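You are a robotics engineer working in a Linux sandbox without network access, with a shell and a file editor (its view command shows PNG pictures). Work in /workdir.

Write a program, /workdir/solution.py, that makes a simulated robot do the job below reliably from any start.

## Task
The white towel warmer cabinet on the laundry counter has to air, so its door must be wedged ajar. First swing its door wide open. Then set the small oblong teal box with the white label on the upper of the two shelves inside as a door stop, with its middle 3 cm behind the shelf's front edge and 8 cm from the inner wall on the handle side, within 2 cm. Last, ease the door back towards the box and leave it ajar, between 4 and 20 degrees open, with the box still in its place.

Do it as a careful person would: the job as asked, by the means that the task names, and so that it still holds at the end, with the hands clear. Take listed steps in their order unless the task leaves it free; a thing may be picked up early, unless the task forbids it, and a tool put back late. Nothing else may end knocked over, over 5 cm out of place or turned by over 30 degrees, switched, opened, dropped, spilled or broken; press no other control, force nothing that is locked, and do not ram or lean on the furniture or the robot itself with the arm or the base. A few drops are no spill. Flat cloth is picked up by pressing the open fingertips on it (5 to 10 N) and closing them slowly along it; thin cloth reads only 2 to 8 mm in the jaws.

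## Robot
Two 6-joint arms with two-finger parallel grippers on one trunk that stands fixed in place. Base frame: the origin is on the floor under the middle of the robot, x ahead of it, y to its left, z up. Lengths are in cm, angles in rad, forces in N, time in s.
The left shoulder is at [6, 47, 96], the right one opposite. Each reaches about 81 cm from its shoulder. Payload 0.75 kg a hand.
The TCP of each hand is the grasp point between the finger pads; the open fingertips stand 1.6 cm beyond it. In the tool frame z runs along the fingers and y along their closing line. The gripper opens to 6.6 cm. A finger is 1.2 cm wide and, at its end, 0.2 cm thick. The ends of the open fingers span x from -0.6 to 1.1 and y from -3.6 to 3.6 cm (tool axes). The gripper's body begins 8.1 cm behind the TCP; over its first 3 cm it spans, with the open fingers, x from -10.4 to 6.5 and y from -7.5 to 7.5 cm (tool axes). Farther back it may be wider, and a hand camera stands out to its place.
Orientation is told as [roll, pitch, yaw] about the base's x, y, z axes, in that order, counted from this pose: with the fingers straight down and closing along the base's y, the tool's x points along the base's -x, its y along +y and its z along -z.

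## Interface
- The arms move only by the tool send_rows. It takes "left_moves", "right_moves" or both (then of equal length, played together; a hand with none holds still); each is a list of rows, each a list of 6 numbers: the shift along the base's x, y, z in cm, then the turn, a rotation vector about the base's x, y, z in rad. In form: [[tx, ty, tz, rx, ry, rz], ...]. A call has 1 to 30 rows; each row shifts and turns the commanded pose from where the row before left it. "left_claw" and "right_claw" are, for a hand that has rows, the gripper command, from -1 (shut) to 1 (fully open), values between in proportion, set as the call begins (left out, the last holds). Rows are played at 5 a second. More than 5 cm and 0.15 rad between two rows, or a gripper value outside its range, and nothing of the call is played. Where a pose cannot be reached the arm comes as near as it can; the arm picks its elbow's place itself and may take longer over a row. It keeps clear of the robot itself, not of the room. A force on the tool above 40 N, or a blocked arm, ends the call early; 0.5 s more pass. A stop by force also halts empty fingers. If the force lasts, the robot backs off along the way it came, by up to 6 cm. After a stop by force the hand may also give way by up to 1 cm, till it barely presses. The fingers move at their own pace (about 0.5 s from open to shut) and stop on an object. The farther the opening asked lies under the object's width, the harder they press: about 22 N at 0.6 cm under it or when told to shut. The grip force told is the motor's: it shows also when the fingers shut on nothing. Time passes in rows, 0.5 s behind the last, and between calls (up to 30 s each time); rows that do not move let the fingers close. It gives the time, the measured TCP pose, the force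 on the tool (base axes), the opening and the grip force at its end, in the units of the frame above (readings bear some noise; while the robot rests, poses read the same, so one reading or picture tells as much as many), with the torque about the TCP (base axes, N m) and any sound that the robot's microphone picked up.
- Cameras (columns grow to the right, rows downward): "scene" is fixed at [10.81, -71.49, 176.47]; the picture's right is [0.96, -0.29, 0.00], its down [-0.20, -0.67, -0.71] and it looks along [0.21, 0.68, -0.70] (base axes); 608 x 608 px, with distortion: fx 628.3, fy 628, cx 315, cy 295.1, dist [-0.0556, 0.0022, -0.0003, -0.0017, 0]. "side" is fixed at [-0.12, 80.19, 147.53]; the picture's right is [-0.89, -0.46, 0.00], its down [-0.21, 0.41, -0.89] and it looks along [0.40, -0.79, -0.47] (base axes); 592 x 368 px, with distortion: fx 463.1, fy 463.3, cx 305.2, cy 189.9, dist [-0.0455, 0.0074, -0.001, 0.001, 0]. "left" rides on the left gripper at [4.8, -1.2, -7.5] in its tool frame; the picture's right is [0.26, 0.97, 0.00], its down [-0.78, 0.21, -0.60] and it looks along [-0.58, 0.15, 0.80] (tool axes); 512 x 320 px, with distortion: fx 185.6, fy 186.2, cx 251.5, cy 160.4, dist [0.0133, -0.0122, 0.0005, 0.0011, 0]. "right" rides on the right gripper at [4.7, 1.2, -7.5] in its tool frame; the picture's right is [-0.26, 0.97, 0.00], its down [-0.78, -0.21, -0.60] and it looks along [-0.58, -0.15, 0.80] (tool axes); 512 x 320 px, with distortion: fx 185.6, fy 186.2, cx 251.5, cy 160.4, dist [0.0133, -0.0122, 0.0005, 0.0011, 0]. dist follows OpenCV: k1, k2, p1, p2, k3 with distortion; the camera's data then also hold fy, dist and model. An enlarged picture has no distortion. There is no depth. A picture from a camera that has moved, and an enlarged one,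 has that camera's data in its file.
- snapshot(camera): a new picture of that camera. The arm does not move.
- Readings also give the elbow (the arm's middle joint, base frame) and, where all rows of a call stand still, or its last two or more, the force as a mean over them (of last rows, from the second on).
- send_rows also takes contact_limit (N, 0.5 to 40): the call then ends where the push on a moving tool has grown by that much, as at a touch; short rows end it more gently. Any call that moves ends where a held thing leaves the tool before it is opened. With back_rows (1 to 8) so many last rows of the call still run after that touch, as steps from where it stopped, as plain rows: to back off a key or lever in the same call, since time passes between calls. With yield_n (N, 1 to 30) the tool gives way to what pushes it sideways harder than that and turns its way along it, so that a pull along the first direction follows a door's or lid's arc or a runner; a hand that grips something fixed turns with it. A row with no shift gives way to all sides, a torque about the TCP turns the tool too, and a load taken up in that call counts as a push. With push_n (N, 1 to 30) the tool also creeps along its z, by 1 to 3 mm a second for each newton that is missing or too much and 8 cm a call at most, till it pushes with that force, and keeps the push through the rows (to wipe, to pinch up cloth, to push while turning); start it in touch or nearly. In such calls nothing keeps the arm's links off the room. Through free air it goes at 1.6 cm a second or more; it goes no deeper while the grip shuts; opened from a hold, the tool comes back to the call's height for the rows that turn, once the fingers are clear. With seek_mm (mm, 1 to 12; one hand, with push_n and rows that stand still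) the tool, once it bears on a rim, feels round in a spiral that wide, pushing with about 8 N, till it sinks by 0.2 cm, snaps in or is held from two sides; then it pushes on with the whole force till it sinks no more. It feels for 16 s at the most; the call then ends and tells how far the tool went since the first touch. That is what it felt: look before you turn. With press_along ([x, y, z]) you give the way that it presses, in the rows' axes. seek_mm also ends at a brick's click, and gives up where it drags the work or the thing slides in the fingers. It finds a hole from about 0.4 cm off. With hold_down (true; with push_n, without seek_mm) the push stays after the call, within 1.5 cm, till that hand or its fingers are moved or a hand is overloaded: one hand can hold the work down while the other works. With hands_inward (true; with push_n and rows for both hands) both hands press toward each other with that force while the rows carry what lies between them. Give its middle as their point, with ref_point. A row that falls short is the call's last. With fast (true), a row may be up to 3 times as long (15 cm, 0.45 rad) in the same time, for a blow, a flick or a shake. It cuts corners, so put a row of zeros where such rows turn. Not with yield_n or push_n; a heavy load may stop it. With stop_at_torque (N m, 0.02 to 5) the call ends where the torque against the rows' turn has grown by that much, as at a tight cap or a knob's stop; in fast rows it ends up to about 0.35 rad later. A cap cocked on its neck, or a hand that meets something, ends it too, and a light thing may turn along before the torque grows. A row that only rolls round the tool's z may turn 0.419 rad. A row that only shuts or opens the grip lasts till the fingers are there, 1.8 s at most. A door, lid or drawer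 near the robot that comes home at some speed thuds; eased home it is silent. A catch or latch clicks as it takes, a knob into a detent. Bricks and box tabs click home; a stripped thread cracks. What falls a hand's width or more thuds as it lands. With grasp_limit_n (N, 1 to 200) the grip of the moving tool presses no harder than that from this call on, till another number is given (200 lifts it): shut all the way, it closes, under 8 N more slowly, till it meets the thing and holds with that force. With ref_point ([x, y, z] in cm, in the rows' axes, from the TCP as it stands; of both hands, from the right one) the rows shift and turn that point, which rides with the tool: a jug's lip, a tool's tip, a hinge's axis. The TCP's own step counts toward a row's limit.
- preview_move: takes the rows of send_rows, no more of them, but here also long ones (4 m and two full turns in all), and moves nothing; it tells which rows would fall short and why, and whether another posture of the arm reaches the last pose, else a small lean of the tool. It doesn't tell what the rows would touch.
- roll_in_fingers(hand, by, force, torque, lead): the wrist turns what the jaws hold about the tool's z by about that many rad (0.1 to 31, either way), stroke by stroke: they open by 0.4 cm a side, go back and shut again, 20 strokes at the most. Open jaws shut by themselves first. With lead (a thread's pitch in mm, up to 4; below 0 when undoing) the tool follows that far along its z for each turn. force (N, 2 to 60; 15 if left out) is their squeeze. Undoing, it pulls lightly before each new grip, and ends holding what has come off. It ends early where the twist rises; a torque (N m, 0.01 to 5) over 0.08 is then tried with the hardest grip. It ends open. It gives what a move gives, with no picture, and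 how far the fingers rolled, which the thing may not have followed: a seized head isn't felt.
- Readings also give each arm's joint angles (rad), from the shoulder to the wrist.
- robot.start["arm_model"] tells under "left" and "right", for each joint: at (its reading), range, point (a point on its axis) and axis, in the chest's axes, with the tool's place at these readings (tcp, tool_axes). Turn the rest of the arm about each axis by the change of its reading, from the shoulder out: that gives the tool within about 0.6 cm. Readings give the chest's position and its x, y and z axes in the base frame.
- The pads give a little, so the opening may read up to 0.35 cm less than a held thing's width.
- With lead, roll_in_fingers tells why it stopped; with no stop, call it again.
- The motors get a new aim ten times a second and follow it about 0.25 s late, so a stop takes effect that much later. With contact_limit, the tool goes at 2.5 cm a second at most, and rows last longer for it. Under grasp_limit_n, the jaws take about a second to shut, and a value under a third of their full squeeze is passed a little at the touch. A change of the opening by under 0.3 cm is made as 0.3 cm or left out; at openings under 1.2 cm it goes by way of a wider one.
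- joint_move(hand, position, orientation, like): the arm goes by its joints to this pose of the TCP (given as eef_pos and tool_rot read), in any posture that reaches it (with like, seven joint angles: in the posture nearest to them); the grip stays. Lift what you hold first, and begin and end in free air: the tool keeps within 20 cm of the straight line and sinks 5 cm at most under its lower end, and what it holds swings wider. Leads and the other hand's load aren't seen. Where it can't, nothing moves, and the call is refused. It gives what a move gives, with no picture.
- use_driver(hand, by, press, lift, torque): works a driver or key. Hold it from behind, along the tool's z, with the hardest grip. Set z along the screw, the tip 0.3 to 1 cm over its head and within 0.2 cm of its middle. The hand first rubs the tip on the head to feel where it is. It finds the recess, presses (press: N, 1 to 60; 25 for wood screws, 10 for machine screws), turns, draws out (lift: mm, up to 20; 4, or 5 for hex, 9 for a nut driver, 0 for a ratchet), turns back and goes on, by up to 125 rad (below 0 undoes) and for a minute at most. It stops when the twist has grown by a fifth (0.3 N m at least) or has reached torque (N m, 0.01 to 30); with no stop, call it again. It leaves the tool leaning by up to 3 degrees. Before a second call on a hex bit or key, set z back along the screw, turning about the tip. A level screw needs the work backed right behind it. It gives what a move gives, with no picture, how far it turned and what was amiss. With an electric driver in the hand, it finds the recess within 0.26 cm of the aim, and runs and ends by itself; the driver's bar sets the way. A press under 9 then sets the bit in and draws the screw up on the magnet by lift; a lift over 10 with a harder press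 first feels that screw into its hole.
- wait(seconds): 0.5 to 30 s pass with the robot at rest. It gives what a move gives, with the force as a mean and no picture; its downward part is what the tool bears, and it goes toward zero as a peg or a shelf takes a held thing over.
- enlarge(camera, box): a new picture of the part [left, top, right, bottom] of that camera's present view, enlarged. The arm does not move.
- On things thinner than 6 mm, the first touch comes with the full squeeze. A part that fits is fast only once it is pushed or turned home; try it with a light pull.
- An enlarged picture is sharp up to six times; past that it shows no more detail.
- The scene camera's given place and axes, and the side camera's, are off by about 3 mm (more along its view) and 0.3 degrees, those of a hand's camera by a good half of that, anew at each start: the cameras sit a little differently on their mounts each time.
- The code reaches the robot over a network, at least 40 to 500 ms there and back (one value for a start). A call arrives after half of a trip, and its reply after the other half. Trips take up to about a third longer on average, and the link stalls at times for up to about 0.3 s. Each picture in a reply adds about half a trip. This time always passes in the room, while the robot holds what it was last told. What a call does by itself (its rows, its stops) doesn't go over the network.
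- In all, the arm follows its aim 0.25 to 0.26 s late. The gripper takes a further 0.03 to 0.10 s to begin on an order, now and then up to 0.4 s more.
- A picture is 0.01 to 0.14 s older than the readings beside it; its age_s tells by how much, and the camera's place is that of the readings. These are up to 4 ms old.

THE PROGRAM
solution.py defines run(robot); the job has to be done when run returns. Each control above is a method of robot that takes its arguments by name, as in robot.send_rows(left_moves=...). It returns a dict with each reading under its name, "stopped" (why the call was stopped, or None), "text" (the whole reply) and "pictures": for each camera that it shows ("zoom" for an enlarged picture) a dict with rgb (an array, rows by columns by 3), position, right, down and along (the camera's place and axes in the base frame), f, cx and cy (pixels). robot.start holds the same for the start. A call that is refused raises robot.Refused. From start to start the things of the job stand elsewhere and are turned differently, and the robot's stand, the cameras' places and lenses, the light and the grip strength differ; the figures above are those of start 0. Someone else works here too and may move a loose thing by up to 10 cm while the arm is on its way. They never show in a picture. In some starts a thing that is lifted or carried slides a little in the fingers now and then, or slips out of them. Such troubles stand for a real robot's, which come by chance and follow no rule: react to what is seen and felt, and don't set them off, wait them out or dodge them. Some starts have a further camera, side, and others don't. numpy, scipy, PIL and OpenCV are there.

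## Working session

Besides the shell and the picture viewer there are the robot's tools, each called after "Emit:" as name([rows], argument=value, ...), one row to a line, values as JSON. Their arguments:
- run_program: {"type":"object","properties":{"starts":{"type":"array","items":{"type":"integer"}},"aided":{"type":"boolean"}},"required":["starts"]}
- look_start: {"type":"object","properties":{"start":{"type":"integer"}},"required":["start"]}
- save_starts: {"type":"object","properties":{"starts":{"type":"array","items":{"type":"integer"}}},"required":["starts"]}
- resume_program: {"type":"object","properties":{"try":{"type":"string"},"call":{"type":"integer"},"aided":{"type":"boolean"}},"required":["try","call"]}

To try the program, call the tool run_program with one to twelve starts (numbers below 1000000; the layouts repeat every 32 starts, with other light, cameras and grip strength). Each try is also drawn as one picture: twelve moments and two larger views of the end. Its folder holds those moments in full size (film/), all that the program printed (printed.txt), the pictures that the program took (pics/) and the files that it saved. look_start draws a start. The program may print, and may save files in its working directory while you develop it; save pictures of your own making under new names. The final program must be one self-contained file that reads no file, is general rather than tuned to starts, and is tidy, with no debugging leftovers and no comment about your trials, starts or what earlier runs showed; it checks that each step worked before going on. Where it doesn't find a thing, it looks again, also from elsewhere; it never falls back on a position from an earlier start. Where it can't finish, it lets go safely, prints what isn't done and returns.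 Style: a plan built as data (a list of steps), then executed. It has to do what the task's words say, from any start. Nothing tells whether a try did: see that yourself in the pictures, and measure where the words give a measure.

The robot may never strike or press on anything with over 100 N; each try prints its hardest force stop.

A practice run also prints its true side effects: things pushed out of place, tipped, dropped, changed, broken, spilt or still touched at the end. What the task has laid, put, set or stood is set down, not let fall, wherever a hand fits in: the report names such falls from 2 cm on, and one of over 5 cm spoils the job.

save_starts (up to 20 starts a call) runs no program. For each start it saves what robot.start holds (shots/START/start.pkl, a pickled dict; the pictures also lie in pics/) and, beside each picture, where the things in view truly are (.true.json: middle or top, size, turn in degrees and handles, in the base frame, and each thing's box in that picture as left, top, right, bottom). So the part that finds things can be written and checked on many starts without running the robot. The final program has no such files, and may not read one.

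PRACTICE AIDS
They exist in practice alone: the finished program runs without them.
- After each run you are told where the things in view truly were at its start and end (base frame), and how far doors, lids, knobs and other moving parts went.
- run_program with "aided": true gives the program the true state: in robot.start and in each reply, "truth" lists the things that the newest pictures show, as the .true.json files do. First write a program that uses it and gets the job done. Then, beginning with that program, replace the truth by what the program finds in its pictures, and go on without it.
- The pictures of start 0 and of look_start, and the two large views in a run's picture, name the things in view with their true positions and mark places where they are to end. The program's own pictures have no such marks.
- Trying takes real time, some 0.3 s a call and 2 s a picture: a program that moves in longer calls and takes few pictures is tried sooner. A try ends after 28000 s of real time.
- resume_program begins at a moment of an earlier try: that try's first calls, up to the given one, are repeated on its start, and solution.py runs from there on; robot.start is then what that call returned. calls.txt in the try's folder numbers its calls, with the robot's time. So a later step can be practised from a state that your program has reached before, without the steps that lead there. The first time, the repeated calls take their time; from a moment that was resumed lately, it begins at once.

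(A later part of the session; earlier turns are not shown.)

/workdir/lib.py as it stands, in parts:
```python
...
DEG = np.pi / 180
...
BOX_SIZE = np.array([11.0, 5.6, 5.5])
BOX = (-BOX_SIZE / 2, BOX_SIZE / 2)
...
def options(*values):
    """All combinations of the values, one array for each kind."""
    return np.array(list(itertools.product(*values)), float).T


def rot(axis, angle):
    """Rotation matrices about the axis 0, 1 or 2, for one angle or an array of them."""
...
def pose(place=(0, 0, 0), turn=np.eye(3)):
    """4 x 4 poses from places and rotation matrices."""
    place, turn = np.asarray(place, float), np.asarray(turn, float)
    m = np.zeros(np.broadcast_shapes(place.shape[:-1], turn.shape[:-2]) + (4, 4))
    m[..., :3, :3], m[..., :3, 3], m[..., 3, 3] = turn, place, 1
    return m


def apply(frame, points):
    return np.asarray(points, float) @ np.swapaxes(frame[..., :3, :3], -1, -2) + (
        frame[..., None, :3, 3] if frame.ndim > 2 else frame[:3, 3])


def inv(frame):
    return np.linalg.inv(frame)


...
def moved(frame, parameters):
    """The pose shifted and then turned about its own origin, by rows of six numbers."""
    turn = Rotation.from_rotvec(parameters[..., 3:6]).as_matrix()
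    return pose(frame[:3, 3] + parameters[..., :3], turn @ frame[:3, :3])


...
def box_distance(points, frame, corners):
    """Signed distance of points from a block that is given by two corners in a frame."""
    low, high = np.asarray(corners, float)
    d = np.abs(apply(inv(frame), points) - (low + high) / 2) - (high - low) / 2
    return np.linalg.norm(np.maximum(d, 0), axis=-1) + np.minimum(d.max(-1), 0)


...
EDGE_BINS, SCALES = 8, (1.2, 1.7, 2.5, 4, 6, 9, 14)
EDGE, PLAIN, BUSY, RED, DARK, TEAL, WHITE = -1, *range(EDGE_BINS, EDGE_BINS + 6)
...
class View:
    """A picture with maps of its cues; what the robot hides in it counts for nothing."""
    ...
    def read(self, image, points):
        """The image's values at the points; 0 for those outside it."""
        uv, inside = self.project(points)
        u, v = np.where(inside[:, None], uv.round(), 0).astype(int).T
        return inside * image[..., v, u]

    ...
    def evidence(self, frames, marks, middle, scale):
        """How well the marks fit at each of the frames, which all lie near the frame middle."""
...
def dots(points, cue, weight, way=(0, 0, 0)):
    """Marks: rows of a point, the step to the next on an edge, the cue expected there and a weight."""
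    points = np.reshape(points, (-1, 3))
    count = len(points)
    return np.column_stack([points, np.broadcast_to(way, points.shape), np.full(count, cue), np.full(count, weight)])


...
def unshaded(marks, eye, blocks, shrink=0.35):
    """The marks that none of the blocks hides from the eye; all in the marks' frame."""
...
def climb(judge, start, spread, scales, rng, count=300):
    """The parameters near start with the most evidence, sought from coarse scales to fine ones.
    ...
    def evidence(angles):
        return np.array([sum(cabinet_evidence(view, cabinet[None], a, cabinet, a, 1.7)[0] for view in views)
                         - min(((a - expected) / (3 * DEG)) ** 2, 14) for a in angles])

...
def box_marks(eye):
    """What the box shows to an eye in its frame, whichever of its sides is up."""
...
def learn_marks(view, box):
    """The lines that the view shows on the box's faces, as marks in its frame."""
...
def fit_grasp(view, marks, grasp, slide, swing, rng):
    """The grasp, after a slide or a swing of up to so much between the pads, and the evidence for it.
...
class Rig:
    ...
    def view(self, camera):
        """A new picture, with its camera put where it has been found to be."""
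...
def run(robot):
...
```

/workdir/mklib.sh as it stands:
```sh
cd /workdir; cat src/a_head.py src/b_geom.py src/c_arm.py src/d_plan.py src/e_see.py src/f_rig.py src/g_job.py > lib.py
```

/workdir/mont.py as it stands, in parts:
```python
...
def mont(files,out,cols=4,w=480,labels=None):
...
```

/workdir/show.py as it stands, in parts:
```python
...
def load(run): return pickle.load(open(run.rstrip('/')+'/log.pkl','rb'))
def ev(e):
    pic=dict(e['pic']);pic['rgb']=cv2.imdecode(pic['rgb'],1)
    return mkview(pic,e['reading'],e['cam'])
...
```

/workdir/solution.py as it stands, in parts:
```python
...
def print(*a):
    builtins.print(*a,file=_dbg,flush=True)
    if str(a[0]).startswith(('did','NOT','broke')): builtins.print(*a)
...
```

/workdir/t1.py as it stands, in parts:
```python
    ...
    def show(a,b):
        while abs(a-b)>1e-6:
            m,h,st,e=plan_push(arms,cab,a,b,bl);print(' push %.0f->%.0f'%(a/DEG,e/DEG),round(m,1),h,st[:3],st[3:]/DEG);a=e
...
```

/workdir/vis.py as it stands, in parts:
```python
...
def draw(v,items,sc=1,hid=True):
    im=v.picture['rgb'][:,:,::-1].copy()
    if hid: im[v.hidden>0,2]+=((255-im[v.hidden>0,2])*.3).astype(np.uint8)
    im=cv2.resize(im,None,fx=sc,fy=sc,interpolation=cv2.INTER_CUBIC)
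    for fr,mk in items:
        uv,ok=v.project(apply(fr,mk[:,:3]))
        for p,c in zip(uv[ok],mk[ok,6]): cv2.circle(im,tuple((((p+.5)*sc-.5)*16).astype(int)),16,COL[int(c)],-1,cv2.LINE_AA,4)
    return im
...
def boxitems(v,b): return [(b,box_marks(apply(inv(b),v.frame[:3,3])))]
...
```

Emit:
run_program(starts=[2038,2018,2017,2016,2027,2044], aided=true)

```text
start 2038: the program ran to its end; ended at 139 s after 83 calls; force stops 0; side effects: slide box is still touched; slide box was let fall 3 cm into its place; picture: runs/026_start2038/film.png
truly, at the start (base frame, cm): towel warmer door middle [61.3, 23.9, 100.9], turned to 0.0 degrees (shut 0.0, open 110.0); slide box middle [45.7, -2.8, 83.7], turned -90.0 degrees
truly, at the end (base frame, cm): towel warmer door middle [39.1, 46.9, 100.9], turned to 99.7 degrees (shut 0.0, open 110.0); slide box middle [45.5, -0.1, 83.7], turned -87.0 degrees; top towel warmer shelf top [75.8, 24.0, 100.8], turned -90.0 degrees; towel warmer switch middle [61.4, 9.0, 84.4], turned to -7.0 degrees (shut -7.0, open 7.0); wrapped soap middle [58.1, -22.0, 82.4], turned -180.0 degrees; cleaning top drawer middle [55.4, 10.5, 66.4], slid to 0.0 (shut 0.0, open 36.0)
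truly, parts that move: towel warmer door turns from 0 (shut) to 110 (open) degrees: 0 at the start, 0 to 99.7 on the way, 99.7 at the end; towel warmer switch turns from -7 (shut) to 7 (open) degrees: -7 at the start, -7 to -7 on the way, -7 at the end; cleaning top drawer slides from 0 (shut) to 360 (open) mm: 0 at the start, 0 to 0 on the way, 0 at the end

start 2018: the program ran to its end; ended at 196 s after 109 calls; force stops 0; side effects: slide box is still touched; slide box was let fall 3 cm into its place; picture: runs/026_start2018/film.png
truly, at the start (base frame, cm): towel warmer door middle [61.3, -1.1, 100.9], turned to 0.0 degrees (shut 0.0, open 110.0); slide box middle [44.2, -27.8, 83.7], turned -90.0 degrees; towel warmer switch middle [61.3, -16.0, 84.4], turned to -7.0 degrees (shut -7.0, open 7.0)
truly, at the end (base frame, cm): towel warmer door middle [39.0, 20.6, 100.9], turned to 96.1 degrees (shut 0.0, open 110.0); slide box middle [43.4, -40.0, 83.7], turned -87.0 degrees; top towel warmer shelf top [75.8, -1.0, 100.8], turned -90.0 degrees; wrapped soap middle [60.0, -46.3, 82.4], turned 180.0 degrees; towel warmer switch middle [61.3, -16.0, 84.4], turned to -7.0 degrees (shut -7.0, open 7.0); cleaning top drawer middle [55.4, -14.5, 66.4], slid to 0.0 (shut 0.0, open 36.0)
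truly, parts that move: towel warmer door turns from 0 (shut) to 110 (open) degrees: 0 at the start, 0 to 96.1 on the way, 96.1 at the end; towel warmer switch turns from -7 (shut) to 7 (open) degrees: -7 at the start, -7 to -7 on the way, -7 at the end; cleaning top drawer slides from 0 (shut) to 360 (open) mm: 0 at the start, 0 to 0 on the way, 0 at the end; mending top drawer slides from 0 (shut) to 360 (open) mm: 0 at the start, 0 to 0 on the way, 0 at the end
did not work: pick up the box

start 2017: the program ran to its end; ended at 224 s after 125 calls; force stops 0; side effects: none; picture: runs/026_start2017/film.png
truly, at the start (base frame, cm): towel warmer door middle [66.3, -6.1, 100.9], turned to 0.0 degrees (shut 0.0, open 110.0); slide box middle [48.3, -30.3, 83.7], turned -90.0 degrees
truly, at the end (base frame, cm): towel warmer door middle [44.0, 15.8, 100.9], turned to 96.7 degrees (shut 0.0, open 110.0); slide box middle [52.1, -30.2, 83.7], turned -88.0 degrees; top towel warmer shelf top [80.8, -6.0, 100.8], turned -90.0 degrees; towel warmer switch middle [66.4, -21.0, 84.4], turned to -7.0 degrees (shut -7.0, open 7.0); cleaning top drawer middle [60.4, -19.5, 66.4], slid to 0.0 (shut 0.0, open 36.0); wrapped soap middle [66.7, -52.0, 82.4], turned -180.0 degrees
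truly, parts that move: towel warmer door turns from 0 (shut) to 110 (open) degrees: 0 at the start, 0 to 96.7 on the way, 96.7 at the end; towel warmer switch turns from -7 (shut) to 7 (open) degrees: -7 at the start, -7 to -7 on the way, -7 at the end; cleaning top drawer slides from 0 (shut) to 360 (open) mm: 0 at the start, 0 to 0 on the way, 0 at the end

start 2016: the program ran to its end; ended at 262 s after 135 calls; force stops 0; side effects: none; picture: runs/026_start2016/film.png
truly, at the start (base frame, cm): towel warmer door middle [61.3, 23.9, 100.9], turned to 0.0 degrees (shut 0.0, open 110.0); slide box middle [44.0, -0.8, 83.7], turned -90.0 degrees
truly, at the end (base frame, cm): towel warmer door middle [39.0, 46.1, 100.9], turned to 97.5 degrees (shut 0.0, open 110.0); slide box middle [45.2, -1.0, 83.7], turned -90.0 degrees; towel warmer switch middle [61.4, 9.0, 84.4], turned to -7.0 degrees (shut -7.0, open 7.0); cleaning top drawer middle [55.4, 10.5, 66.4], slid to 0.0 (shut 0.0, open 36.0); wrapped soap middle [60.0, -22.0, 82.4], turned -180.0 degrees
truly, parts that move: towel warmer door turns from 0 (shut) to 110 (open) degrees: 0 at the start, 0 to 97.5 on the way, 97.5 at the end; towel warmer switch turns from -7 (shut) to 7 (open) degrees: -7 at the start, -7 to -7 on the way, -7 at the end; cleaning top drawer slides from 0 (shut) to 360 (open) mm: 0 at the start, 0 to 0 on the way, 0 at the end

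start 2027: the program ran to its end; ended at 113 s after 58 calls; force stops 0; side effects: slide box is still touched; picture: runs/026_start2027/film.png
truly, at the start (base frame, cm): towel warmer door middle [61.3, -1.1, 100.9], turned to 0.0 degrees (shut 0.0, open 110.0); slide box middle [43.7, -25.9, 83.7], turned -90.0 degrees
truly, at the end (base frame, cm): towel warmer door middle [39.0, 20.6, 100.9], turned to 96.0 degrees (shut 0.0, open 110.0); slide box middle [44.2, -27.8, 83.7], turned -82.0 degrees; towel warmer switch middle [61.3, -16.0, 84.4], turned to -7.0 degrees (shut -7.0, open 7.0); cleaning top drawer middle [55.4, -14.5, 66.4], slid to 0.0 (shut 0.0, open 36.0); wrapped soap middle [60.0, -48.4, 82.4], turned 180.0 degrees
truly, parts that move: towel warmer door turns from 0 (shut) to 110 (open) degrees: 0 at the start, 0 to 96 on the way, 96 at the end; towel warmer switch turns from -7 (shut) to 7 (open) degrees: -7 at the start, -7 to -7 on the way, -7 at the end; cleaning top drawer slides from 0 (shut) to 360 (open) mm: 0 at the start, 0 to 0 on the way, 0 at the end

start 2044: the program ran to its end; ended at 133 s after 67 calls; force stops 0; side effects: none; picture: runs/026_start2044/film.png
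truly, at the start (base frame, cm): towel warmer door middle [61.3, -1.1, 100.9], turned to 0.0 degrees (shut 0.0, open 110.0); slide box middle [46.6, -26.8, 83.7], turned -90.0 degrees
truly, at the end (base frame, cm): towel warmer door middle [39.0, 21.0, 100.9], turned to 97.3 degrees (shut 0.0, open 110.0); slide box middle [47.6, -28.5, 83.7], turned -83.0 degrees; top towel warmer shelf top [75.8, -1.0, 100.8], turned -90.0 degrees; towel warmer switch middle [61.3, -16.0, 84.4], turned to -7.0 degrees (shut -7.0, open 7.0); cleaning top drawer middle [55.4, -14.5, 66.4], slid to 0.0 (shut 0.0, open 36.0); wrapped soap middle [60.0, -48.9, 82.4], turned 180.0 degrees
truly, parts that move: towel warmer door turns from 0 (shut) to 110 (open) degrees: 0 at the start, 0 to 97.3 on the way, 97.3 at the end; towel warmer switch turns from -7 (shut) to 7 (open) degrees: -7 at the start, -7 to -7 on the way, -7 at the end; cleaning top drawer slides from 0 (shut) to 360 (open) mm: 0 at the start, 0 to 0 on the way, 0 at the end
```

```bash
cd /workdir; sh mklib.sh; cp lib.py solution.py; grep -h REC runs/026_*/debug.txt | tr '\n' ';' | cut -c1-3000; echo; cat > hd.py <<'E'
"""dataset of held views"""
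import glob,pickle,lib
from vis import *
import show
def truegrasp(tool,t,ref=None):
    c=apply(inv(tool),t['centre']);return c
def from_exp():
    D=[]
    for f in sorted(glob.glob('runs/*/held.pkl')):
        for e in pickle.load(open(f,'rb')):
            def mk(e=e):
                v=lib.View(dict(e['pic'],rgb=cv2.imdecode(e['pic']['rgb'],1)));v.frame=e['frame'];v.hidden=np.unpackbits(e['hidden']).reshape(320,512);return v
            D.append(dict(name=f.split('/')[1][-4:]+e['tag'],mk=mk,marks=e['marks'],grasp=e['grasp'],c=apply(inv(e['tool']),e['truth']['centre']),tilt=e['truth']['tilt'],w=e['w'],ref=e['tag']=='ref',run=f))
    r=None
    for d in D:
        if d['ref']: r=inv(d['grasp'])[:3,3]-d['c']
        d['c']=d['c']+r
    return D
def from_run(run):
    import re
    L=show.load(run);t=open(run+'/debug.txt').read();D=[]
    firsts=set();held=set()
    for part in t.split('plan pick')[1:]:
        ns=[int(x) for x in re.findall(r'held #(\d+)',part)]
        if ns: firsts.add(ns[0]);held|=set(ns)
    for e in L:
        if e['n'] not in held: continue
        _,vf,b,_,m=e['fits'][-1]
        def mk(e=e,vf=vf):
            v=show.ev(e)[0];v.frame=vf;return v
        r=e['reading'];h=e['cam'];ro,pi,ya=r[h+'_tool_rot'];tool=pose(r[h+'_eef_pos'],rot(2,ya)@rot(1,pi)@rot(0,ro)@rot(1,np.pi))
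        c=apply(inv(tool),e['truth']['slide box']['centre'])
        if e['n'] in firsts: marks=lib.learn_marks(mk(),b);g=inv(b);off=b[:3,3]-c;first=(mk,b);continue
        D.append(dict(name=run[5:8]+run[-4:]+'#%d'%e['n'],mk=mk,marks=marks,first=first,grasp=g,c=c+off,tilt=e['truth']['slide box']['tilt'],w=r[h+'_grip_width']))
        if m>38: g=inv(b)
    return D
def overlay(v,g):
    return draw(v,[(f,m[np.isin(m[:,6],(-1,))]) for f,m in boxitems(v,inv(g))],1.2,False)
if __name__=='__main__':
    D=[d for d in from_exp() if abs(d['w']-5.55)<0.5]
    ims=[];labs=[]
    for d in D:
        v=d['mk']();g,m=lib.fit_grasp(v,d['marks'],d['grasp'],4.0,40*DEG,np.random.default_rng(0))
        err=np.linalg.norm((inv(g)[:3,3]-d['c'])[[0,2]]);mv=np.linalg.norm((inv(d['grasp'])[:3,3]-d['c'])[[0,2]])
        print(d['name'],'moved %.1f tilt %d err %.1f merit %.0f'%(mv,d['tilt'],err,m));ims.append(overlay(v,g));labs.append('%s e%.1f m%.0f'%(d['name'],err,m))
    mont(ims[:30],'v/h.png',5,380,labs[:30])
E
python hd.py
```

```text
REC ref 49 [44.0, -0.8, 85.3] 2 5.55;REC low0 59 [45.0, -1.1, 87.3] 1 5.73;REC high0 61 [49.4, 12.8, 102.6] 1 5.73;REC low1 69 [44.6, -0.7, 85.0] 2 5.61;REC high1 71 [51.2, 12.8, 103.7] 1 5.61;REC low2 81 [44.9, -0.9, 87.2] 0 5.61;REC high2 83 [49.5, 13.0, 102.7] 2 5.61;REC low3 92 [44.9, -1.1, 86.8] 1 5.55;REC high3 94 [51.8, 12.8, 106.5] 23 5.55;REC low4 104 [44.3, -0.6, 87.0] 2 5.55;REC high4 106 [48.4, 13.0, 105.7] 2 5.55;REC low5 119 [44.5, -0.9, 86.5] 33 5.55;REC high5 121 [51.8, 13.3, 103.2] 7 5.55;REC low6 130 [44.3, -0.4, 85.9] 23 5.55;REC high6 132 [50.3, 13.0, 104.7] 17 5.55;REC ref 50 [48.1, -30.4, 86.3] 2 5.53;REC low0 57 [48.5, -30.5, 87.2] 1 5.56;REC high0 59 [56.1, -15.9, 105.8] 6 5.56;REC low1 67 [47.5, -30.3, 86.0] 2 5.74;REC high1 69 [56.1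, -15.5, 105.0] 2 5.74;REC low2 76 [49.1, -30.1, 86.0] 1 5.7;REC high2 78 [55.2, -15.5, 105.6] 3 5.7;REC low3 86 [49.3, -30.0, 86.9] 1 5.6;REC high3 88 [57.3, -15.3, 105.7] 13 5.6;REC low4 98 [49.1, -30.1, 85.6] 21 5.62;REC high4 100 [56.9, -15.5, 104.9] 9 5.62;REC low5 109 [50.1, -30.6, 86.6] 36 5.57;REC high5 111 [54.9, -16.1, 103.8] 35 5.57;REC low6 120 [50.5, -30.5, 86.0] 26 5.54;REC high6 122 [56.8, -16.1, 104.0] 24 5.54;REC ref 56 [45.7, -35.5, 86.5] 2 5.53;REC low0 63 [46.4, -35.5, 86.3] 2 5.53;REC high0 65 [52.1, -11.1, 110.0] 35 5.53;REC low1 73 [45.9, -35.8, 86.3] 2 5.55;REC high1 75 [52.2, -11.3, 105.7] 2 5.55;REC low2 83 [46.4, -35.6, 86.7] 1 5.55;REC high2 85 [50.7, -11.2, 105.3] 2 5.55;REC low3 93 [46.5, -35.4, 87.5] 1 5.55;REC high3 95 [50.5, -11.3, 105.5] 7 5.53;REC low4 104 [44.8, -35.6, 83.8] 1 5.53;REC high4 106 [42.2, -37.5, 83.7] 0 0.0;REC ref 49 [43.6, -26.2, 86.6] 1 5.52;REC low0 56 [44.0, -25.7, 83.7] 0 0.0;REC ref 49 [45.6, -2.5, 84.9] 2 5.54;REC low0 59 [45.9, -3.1, 87.3] 1 5.75;REC high0 61 [51.0, 12.9, 104.0] 1 5.75;REC low1 69 [45.8, -2.3, 84.7] 3 5.54;REC high1 71 [51.1, 12.5, 108.5] 28 5.54;REC low2 78 [44.9, -2.1, 84.4] 3 5.54;REC high2 80 [44.8, -2.3, 83.7] 0 0.0;REC ref 49 [46.5, -27.1, 86.2] 2 5.55;REC low0 55 [46.9, -27.4, 86.1] 2 5.62;REC high0 57 [49.3, -11.1, 106.9] 1 5.59;REC low1 65 [47.3, -26.9, 83.7] 0 0.0;

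2016ref moved 0.0 tilt 2 err 0.0 merit 53
2016low0 moved 3.0 tilt 1 err 7.5 merit 18
2016high0 moved 2.9 tilt 1 err 7.8 merit 28
2016low1 moved 1.4 tilt 2 err 0.2 merit 47
2016high1 moved 1.4 tilt 1 err 0.1 merit 45
2016low2 moved 2.7 tilt 0 err 4.7 merit 16
2016high2 moved 2.7 tilt 2 err 4.9 merit 18
2016low3 moved 2.1 tilt 1 err 0.7 merit 35
2016high3 moved 2.1 tilt 23 err 0.8 merit 37
2016low4 moved 1.8 tilt 2 err 0.1 merit 32
2016high4 moved 1.7 tilt 2 err 0.2 merit 31
2016low5 moved 1.9 tilt 33 err 0.2 merit 48
2016high5 moved 1.9 tilt 7 err 0.2 merit 47
2016low6 moved 2.2 tilt 23 err 0.1 merit 47
2016high6 moved 2.2 tilt 17 err 0.2 merit 44
2017ref moved 0.0 tilt 2 err 0.0 merit 57
2017low0 moved 1.3 tilt 1 err 0.2 merit 50
2017high0 moved 1.5 tilt 6 err 0.4 merit 45
2017low1 moved 2.2 tilt 2 err 0.1 merit 32
2017high1 moved 2.4 tilt 2 err 0.3 merit 31
2017low2 moved 1.2 tilt 1 err 0.1 merit 23
2017high2 moved 1.1 tilt 3 err 0.3 merit 23
2017low3 moved 2.5 tilt 1 err 0.5 merit 38
2017high3 moved 2.6 tilt 13 err 0.2 merit 38
2017low4 moved 2.5 tilt 21 err 0.1 merit 44
2017high4 moved 2.6 tilt 9 err 0.7 merit 41
2017low5 moved 2.2 tilt 36 err 0.7 merit 36
2017high5 moved 2.3 tilt 35 err 3.9 merit 26
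2017low6 moved 3.9 tilt 26 err 0.3 merit 53
2017high6 moved 4.0 tilt 24 err 0.2 merit 51
2018ref moved 0.0 tilt 2 err 0.0 merit 45
2018low0 moved 2.9 tilt 2 err 0.9 merit 36
2018high0 moved 2.7 tilt 35 err 0.9 merit 33
2018low1 moved 1.2 tilt 2 err 0.2 merit 39
2018high1 moved 1.2 tilt 2 err 0.4 merit 41
2018low2 moved 0.7 tilt 1 err 0.1 merit 38
2018high2 moved 0.6 tilt 2 err 0.3 merit 38
2018low3 moved 1.4 tilt 1 err 0.2 merit 37
2018high3 moved 1.7 tilt 7 err 0.6 merit 38
2018low4 moved 3.8 tilt 1 err 3.0 merit 17
2027ref moved 0.0 tilt 1 err 0.1 merit 53
2038ref moved 0.0 tilt 2 err 0.1 merit 49
2038low0 moved 1.5 tilt 1 err 0.1 merit 25
2038high0 moved 1.2 tilt 1 err 0.2 merit 24
2038low1 moved 1.0 tilt 3 err 0.2 merit 44
2038high1 moved 0.7 tilt 28 err 0.1 merit 38
2038low2 moved 1.4 tilt 3 err 0.1 merit 30
2044ref moved 0.0 tilt 2 err 0.1 merit 49
2044low0 moved 1.3 tilt 2 err 0.2 merit 34
2044high0 moved 1.4 tilt 1 err 0.2 merit 43
```

View /workdir/v/h.png

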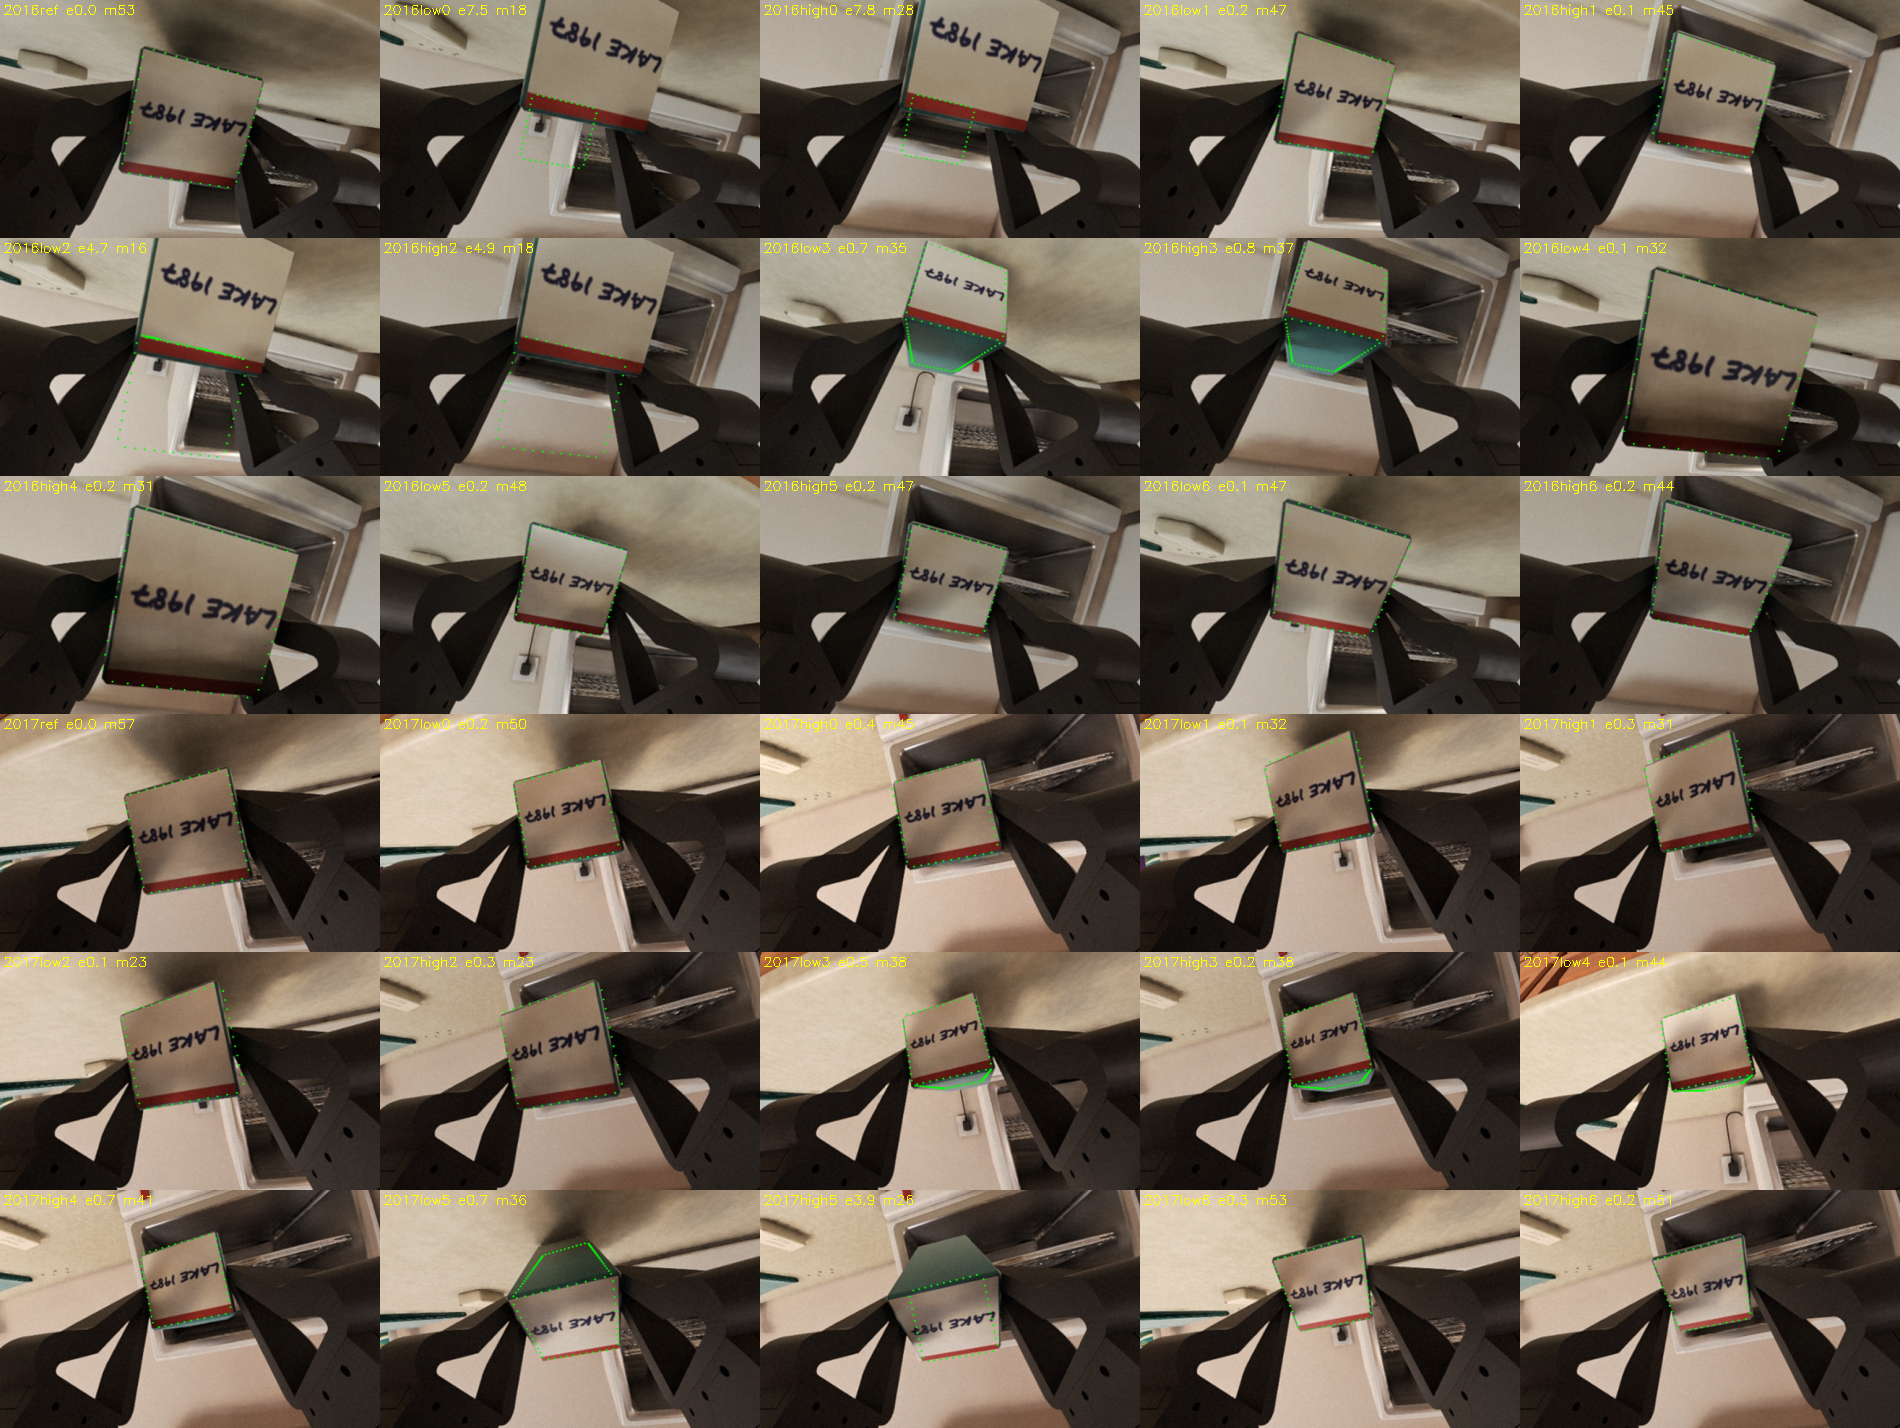

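```bash
cd /workdir; cat > t18.py <<'E'
import hd,time,sys
from hd import *
PAD=[(0.25,0,z) for z in (-1.5,0,1.3)]
def learn2(view,box):
    eye, half, points = apply(inv(box), view.frame[:3, 3]), BOX_SIZE / 2, []
    for axis in np.flatnonzero(np.abs(eye) > half):
        spans = [np.arange(-h - 0.1, h + 0.1, 0.04) for h in half]
        spans[axis] = [np.sign(eye[axis]) * half[axis]]
        points.append(options(*spans).T)
    points = np.vstack(points)
    cues = view.read(np.array(view.cues), apply(box, points))
    marks=[]
    for kinds,weight in ((np.arange(EDGE_BINS),100),(np.array([RED]),20)):
        clear = np.flatnonzero(cues[kinds].max(0) > 0.7)
        clear = clear[::len(clear) // (3*weight) + 1]
        marks.append(dots(points[clear], kinds[cues[kinds].argmax(0)[clear]], weight / max(len(clear), 1)))
    return np.vstack(marks)
def judge_of(view,marks,grasp):
    def judge(tries, middle, scale):
        boxes,box=inv(grasp@moved(np.eye(4),tries)),inv(grasp@moved(np.eye(4),middle))
        eye=apply(inv(box),view.frame[:3,3])
        off=box_distance(apply(inv(boxes),PAD),np.eye(4),BOX).min(1).clip(0)
        return view.evidence(boxes,np.vstack([unshaded(marks,eye,[(np.eye(4),BOX)]),box_marks(eye)]),box,scale)-30*off
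    return judge
def local(view,marks,grasp,rng):
    j=judge_of(view,marks,grasp)
    b,m=climb(j,np.zeros(6),(0.3,0.1,0.3,DEG,3*DEG,DEG),(6,4,2.5,1.7),rng,120)
    return grasp@moved(np.eye(4),b),m
def wide(view,marks,grasp,rng):
    j=judge_of(view,marks,grasp)
    steps=np.arange(-1.5,1.5,0.2);cell=options(steps,[0],steps,[0],[0],[0]).T
    found=[]
    for middle in options((-3,0,3),[0],(-3,0,3),[0],np.arange(-70,71,10)*DEG,[0]).T:
        m=j(middle+cell,middle,6);found.append((m.max(),middle+cell[m.argmax()]))
    fits=[local(view,marks,grasp@moved(np.eye(4),s),rng) for _,s in sorted(found,key=lambda f:-f[0])[:8]]
    fits.sort(key=lambda f:-f[1]);b=fits[0]
    rival=max([m for g,m in fits if np.linalg.norm(inv(g)[:3,3]-inv(b[0])[:3,3])>1.5],default=0)
    return (*b,rival)
if __name__=='__main__':
    D=[d for d in from_exp() if abs(d['w']-5.55)<0.5]
    for d in D:
        if d['ref']: mk=learn2(d['mk'](),inv(d['grasp']))
        d['marks']=mk
    N=from_run('runs/025_start2038')+from_run('runs/022_start0')
    for d in N: d['marks']=learn2(d['first'][0](),d['first'][1])
    D+=[d for d in N if abs(d['w']-5.55)<0.5]
    ims=[];labs=[]
    for d in D[int(sys.argv[1])::2]:
        v=d['mk']();rng=np.random.default_rng(0);E=lambda g:np.linalg.norm((inv(g)[:3,3]-d['c'])[[0,2]])
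        t=time.time();g0,m0=local(v,d['marks'],d['grasp'],rng);t1=time.time()
        g,m,r=wide(v,d['marks'],d['grasp'],rng)
        print('%-14s'%d['name'],'moved %.1f tilt %2d | local err %.1f m %3.0f | wide err %.1f m %3.0f rival %3.0f'%(E(d['grasp']),d['tilt'],E(g0),m0,E(g),m,r),'t %.1f %.1f'%(t1-t,time.time()-t1),'***' if E(g)>1 else '',flush=True)
        if E(g)>0.7 or m<45: ims.append(overlay(v,g));labs.append('%s e%.1f m%.0f'%(d['name'],E(g),m))
    mont(ims[:30],'v/h%s.png'%sys.argv[1],5,380,labs[:30])
E
export OMP_NUM_THREADS=1 OPENBLAS_NUM_THREADS=1; python t18.py 0 > v/a.txt & python t18.py 1 > v/b.txt; wait; sort v/a.txt v/b.txt
```

```text
022art0#103    moved 0.1 tilt  2 | local err 0.1 m  99 | wide err 0.1 m  99 rival  66 t 0.1 1.1 
022art0#123    moved 0.2 tilt  2 | local err 0.2 m  85 | wide err 0.2 m  85 rival  62 t 0.1 1.1 
022art0#125    moved 0.5 tilt  1 | local err 0.4 m  71 | wide err 0.4 m  71 rival  68 t 0.1 1.2 
022art0#128    moved 0.2 tilt  1 | local err 0.3 m  68 | wide err 0.3 m  68 rival  54 t 0.1 1.2 
022art0#131    moved 0.1 tilt  1 | local err 0.2 m  71 | wide err 0.2 m  71 rival  69 t 0.2 1.3 
022art0#48     moved 0.0 tilt  3 | local err 0.1 m  91 | wide err 0.1 m  91 rival  56 t 0.1 1.3 
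022art0#50     moved 0.4 tilt  3 | local err 0.4 m  84 | wide err 1.7 m  89 rival  84 t 0.1 1.2 ***
022art0#56     moved 3.8 tilt  0 | local err 4.7 m  33 | wide err 5.5 m  57 rival  45 t 0.2 1.3 ***
022art0#58     moved 3.0 tilt 18 | local err 3.1 m  31 | wide err 0.8 m  79 rival  66 t 0.1 1.4 
022art0#60     moved 3.2 tilt 10 | local err 3.0 m  25 | wide err 0.5 m  93 rival  77 t 0.1 1.3 
022art0#65     moved 3.2 tilt  8 | local err 3.2 m  29 | wide err 0.5 m  93 rival  70 t 0.2 1.3 
022art0#83     moved 0.1 tilt  2 | local err 0.1 m 102 | wide err 0.1 m 102 rival  65 t 0.2 1.1 
0252038#110    moved 0.0 tilt  2 | local err 0.0 m  94 | wide err 0.0 m  94 rival  61 t 0.2 1.2 
0252038#112    moved 0.2 tilt  3 | local err 0.5 m  82 | wide err 1.9 m  91 rival  79 t 0.1 1.2 ***
0252038#116    moved 0.1 tilt  3 | local err 0.7 m  84 | wide err 0.7 m  84 rival  71 t 0.2 1.2 
0252038#120    moved 0.5 tilt  1 | local err 0.7 m  84 | wide err 1.6 m  87 rival  57 t 0.2 1.2 ***
0252038#48     moved 0.0 tilt  2 | local err 0.0 m  86 | wide err 0.1 m  86 rival  53 t 0.1 1.1 
0252038#65     moved 0.2 tilt  5 | local err 0.0 m  91 | wide err 0.0 m  91 rival  66 t 0.1 1.2 
0252038#67     moved 3.1 tilt  1 | local err 2.9 m  26 | wide err 4.3 m  49 rival  48 t 0.1 1.2 ***
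0252038#71     moved 4.0 tilt 51 | local err 5.1 m  32 | wide err 7.5 m  52 rival  48 t 0.2 1.3 ***
0252038#73     moved 4.3 tilt 58 | local err 4.2 m  28 | wide err 0.5 m  49 rival  49 t 0.1 1.4 
0252038#76     moved 4.6 tilt 52 | local err 4.4 m  27 | wide err 3.4 m  38 rival  34 t 0.1 1.2 ***
0252038#93     moved 0.1 tilt  2 | local err 0.1 m  98 | wide err 0.1 m  98 rival  49 t 0.1 1.2 
2016high0      moved 2.9 tilt  1 | local err 2.4 m  27 | wide err 3.9 m  57 rival  53 t 0.2 1.5 ***
2016high1      moved 1.4 tilt  1 | local err 0.1 m  88 | wide err 0.1 m  89 rival  84 t 0.2 1.3 
2016high2      moved 2.7 tilt  2 | local err 2.4 m  29 | wide err 3.7 m  52 rival  45 t 0.2 1.6 ***
2016high3      moved 2.1 tilt 23 | local err 3.2 m  25 | wide err 0.3 m 115 rival  65 t 0.2 1.5 
2016high4      moved 1.7 tilt  2 | local err 1.2 m  33 | wide err 0.2 m  57 rival  34 t 0.2 1.5 
2016high5      moved 1.9 tilt  7 | local err 0.1 m  87 | wide err 0.3 m  89 rival  76 t 0.2 1.2 
2016high6      moved 2.2 tilt 17 | local err 1.0 m  64 | wide err 0.3 m  91 rival   0 t 0.1 1.1 
2016low0       moved 3.0 tilt  1 | local err 2.2 m  19 | wide err 3.8 m  72 rival  57 t 0.2 1.5 ***
2016low1       moved 1.4 tilt  2 | local err 0.1 m  96 | wide err 0.1 m  97 rival  73 t 0.2 1.3 
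2016low2       moved 2.7 tilt  0 | local err 2.1 m  17 | wide err 0.2 m  62 rival  56 t 0.1 1.4 
2016low3       moved 2.1 tilt  1 | local err 2.9 m  24 | wide err 0.3 m 134 rival  78 t 0.2 1.5 
2016low4       moved 1.8 tilt  2 | local err 1.7 m  33 | wide err 2.3 m  58 rival  58 t 0.2 1.4 ***
2016low5       moved 1.9 tilt 33 | local err 0.1 m  89 | wide err 0.2 m  89 rival  59 t 0.2 1.1 
2016low6       moved 2.2 tilt 23 | local err 0.2 m  94 | wide err 0.2 m  99 rival  62 t 0.1 1.1 
2016ref        moved 0.0 tilt  2 | local err 0.0 m 108 | wide err 0.0 m 108 rival  58 t 0.2 1.4 
2017high0      moved 1.5 tilt  6 | local err 0.3 m  77 | wide err 0.4 m  78 rival  69 t 0.1 1.4 
2017high1      moved 2.4 tilt  2 | local err 1.7 m  30 | wide err 0.7 m  80 rival  39 t 0.2 1.4 
2017high2      moved 1.1 tilt  3 | local err 0.3 m  71 | wide err 2.1 m  73 rival  68 t 0.2 1.3 ***
2017high3      moved 2.6 tilt 13 | local err 2.7 m  33 | wide err 0.2 m  95 rival  66 t 0.2 1.4 
2017high4      moved 2.6 tilt  9 | local err 2.8 m  34 | wide err 0.3 m  97 rival  71 t 0.1 1.2 
2017high5      moved 2.3 tilt 35 | local err 1.9 m  30 | wide err 0.4 m 106 rival  51 t 0.1 1.3 
2017high6      moved 4.0 tilt 24 | local err 3.3 m  42 | wide err 0.3 m 114 rival  67 t 0.1 1.2 
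2017low0       moved 1.3 tilt  1 | local err 0.2 m  86 | wide err 0.8 m 104 rival  76 t 0.1 1.2 
2017low1       moved 2.2 tilt  2 | local err 2.3 m  15 | wide err 0.3 m  95 rival  57 t 0.1 1.3 
2017low2       moved 1.2 tilt  1 | local err 0.2 m  70 | wide err 0.5 m  69 rival  56 t 0.2 1.2 
2017low3       moved 2.5 tilt  1 | local err 2.6 m  18 | wide err 0.0 m 106 rival  54 t 0.1 1.4 
2017low4       moved 2.5 tilt 21 | local err 2.5 m  27 | wide err 0.4 m  95 rival  62 t 0.2 1.3 
2017low5       moved 2.2 tilt 36 | local err 1.9 m  24 | wide err 0.2 m  94 rival  44 t 0.1 1.3 
2017low6       moved 3.9 tilt 26 | local err 3.3 m  43 | wide err 0.0 m 121 rival  64 t 0.2 1.4 
2017ref        moved 0.0 tilt  2 | local err 0.0 m 108 | wide err 0.0 m 108 rival  80 t 0.2 1.2 
2018high0      moved 2.7 tilt 35 | local err 2.5 m  19 | wide err 0.3 m 105 rival  63 t 0.2 1.1 
2018high1      moved 1.2 tilt  2 | local err 0.5 m  57 | wide err 2.6 m  61 rival  59 t 0.1 1.0 ***
2018high2      moved 0.6 tilt  2 | local err 0.0 m  61 | wide err 2.0 m  68 rival  60 t 0.1 1.0 ***
2018high3      moved 1.7 tilt  7 | local err 2.0 m  29 | wide err 0.4 m  77 rival  31 t 0.1 1.3 
2018low0       moved 2.9 tilt  2 | local err 3.5 m  22 | wide err 0.5 m 100 rival   0 t 0.2 1.1 
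2018low1       moved 1.2 tilt  2 | local err 0.3 m  63 | wide err 0.1 m  64 rival  48 t 0.1 1.2 
2018low2       moved 0.7 tilt  1 | local err 0.2 m  61 | wide err 0.1 m  62 rival  46 t 0.1 1.1 
2018low3       moved 1.4 tilt  1 | local err 1.6 m  23 | wide err 0.2 m  86 rival  48 t 0.1 1.2 
2018low4       moved 3.8 tilt  1 | local err 4.4 m  19 | wide err 0.2 m  54 rival  49 t 0.1 1.2 
2018ref        moved 0.0 tilt  2 | local err 0.0 m  78 | wide err 0.0 m  78 rival  44 t 0.1 1.1 
2027ref        moved 0.0 tilt  1 | local err 0.0 m 107 | wide err 0.0 m 107 rival  62 t 0.2 1.4 
2038high0      moved 1.2 tilt  1 | local err 0.5 m  42 | wide err 2.3 m  75 rival  55 t 0.2 1.3 ***
2038high1      moved 0.7 tilt 28 | local err 1.4 m  23 | wide err 0.5 m 101 rival  45 t 0.1 1.4 
2038low0       moved 1.5 tilt  1 | local err 0.3 m  60 | wide err 1.4 m  69 rival  55 t 0.2 1.2 ***
2038low1       moved 1.0 tilt  3 | local err 1.1 m  32 | wide err 0.2 m 101 rival  58 t 0.2 1.3 
2038low2       moved 1.4 tilt  3 | local err 0.4 m  15 | wide err 0.2 m  75 rival  55 t 0.1 1.1 
2038ref        moved 0.0 tilt  2 | local err 0.0 m  85 | wide err 0.0 m  85 rival  53 t 0.2 1.4 
2044high0      moved 1.4 tilt  1 | local err 0.1 m  59 | wide err 3.4 m  75 rival  60 t 0.1 1.1 ***
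2044low0       moved 1.3 tilt  2 | local err 0.1 m  45 | wide err 3.9 m  66 rival  45 t 0.1 1.1 ***
2044ref        moved 0.0 tilt  2 | local err 0.1 m  97 | wide err 0.1 m  97 rival  96 t 0.2 1.1 
```

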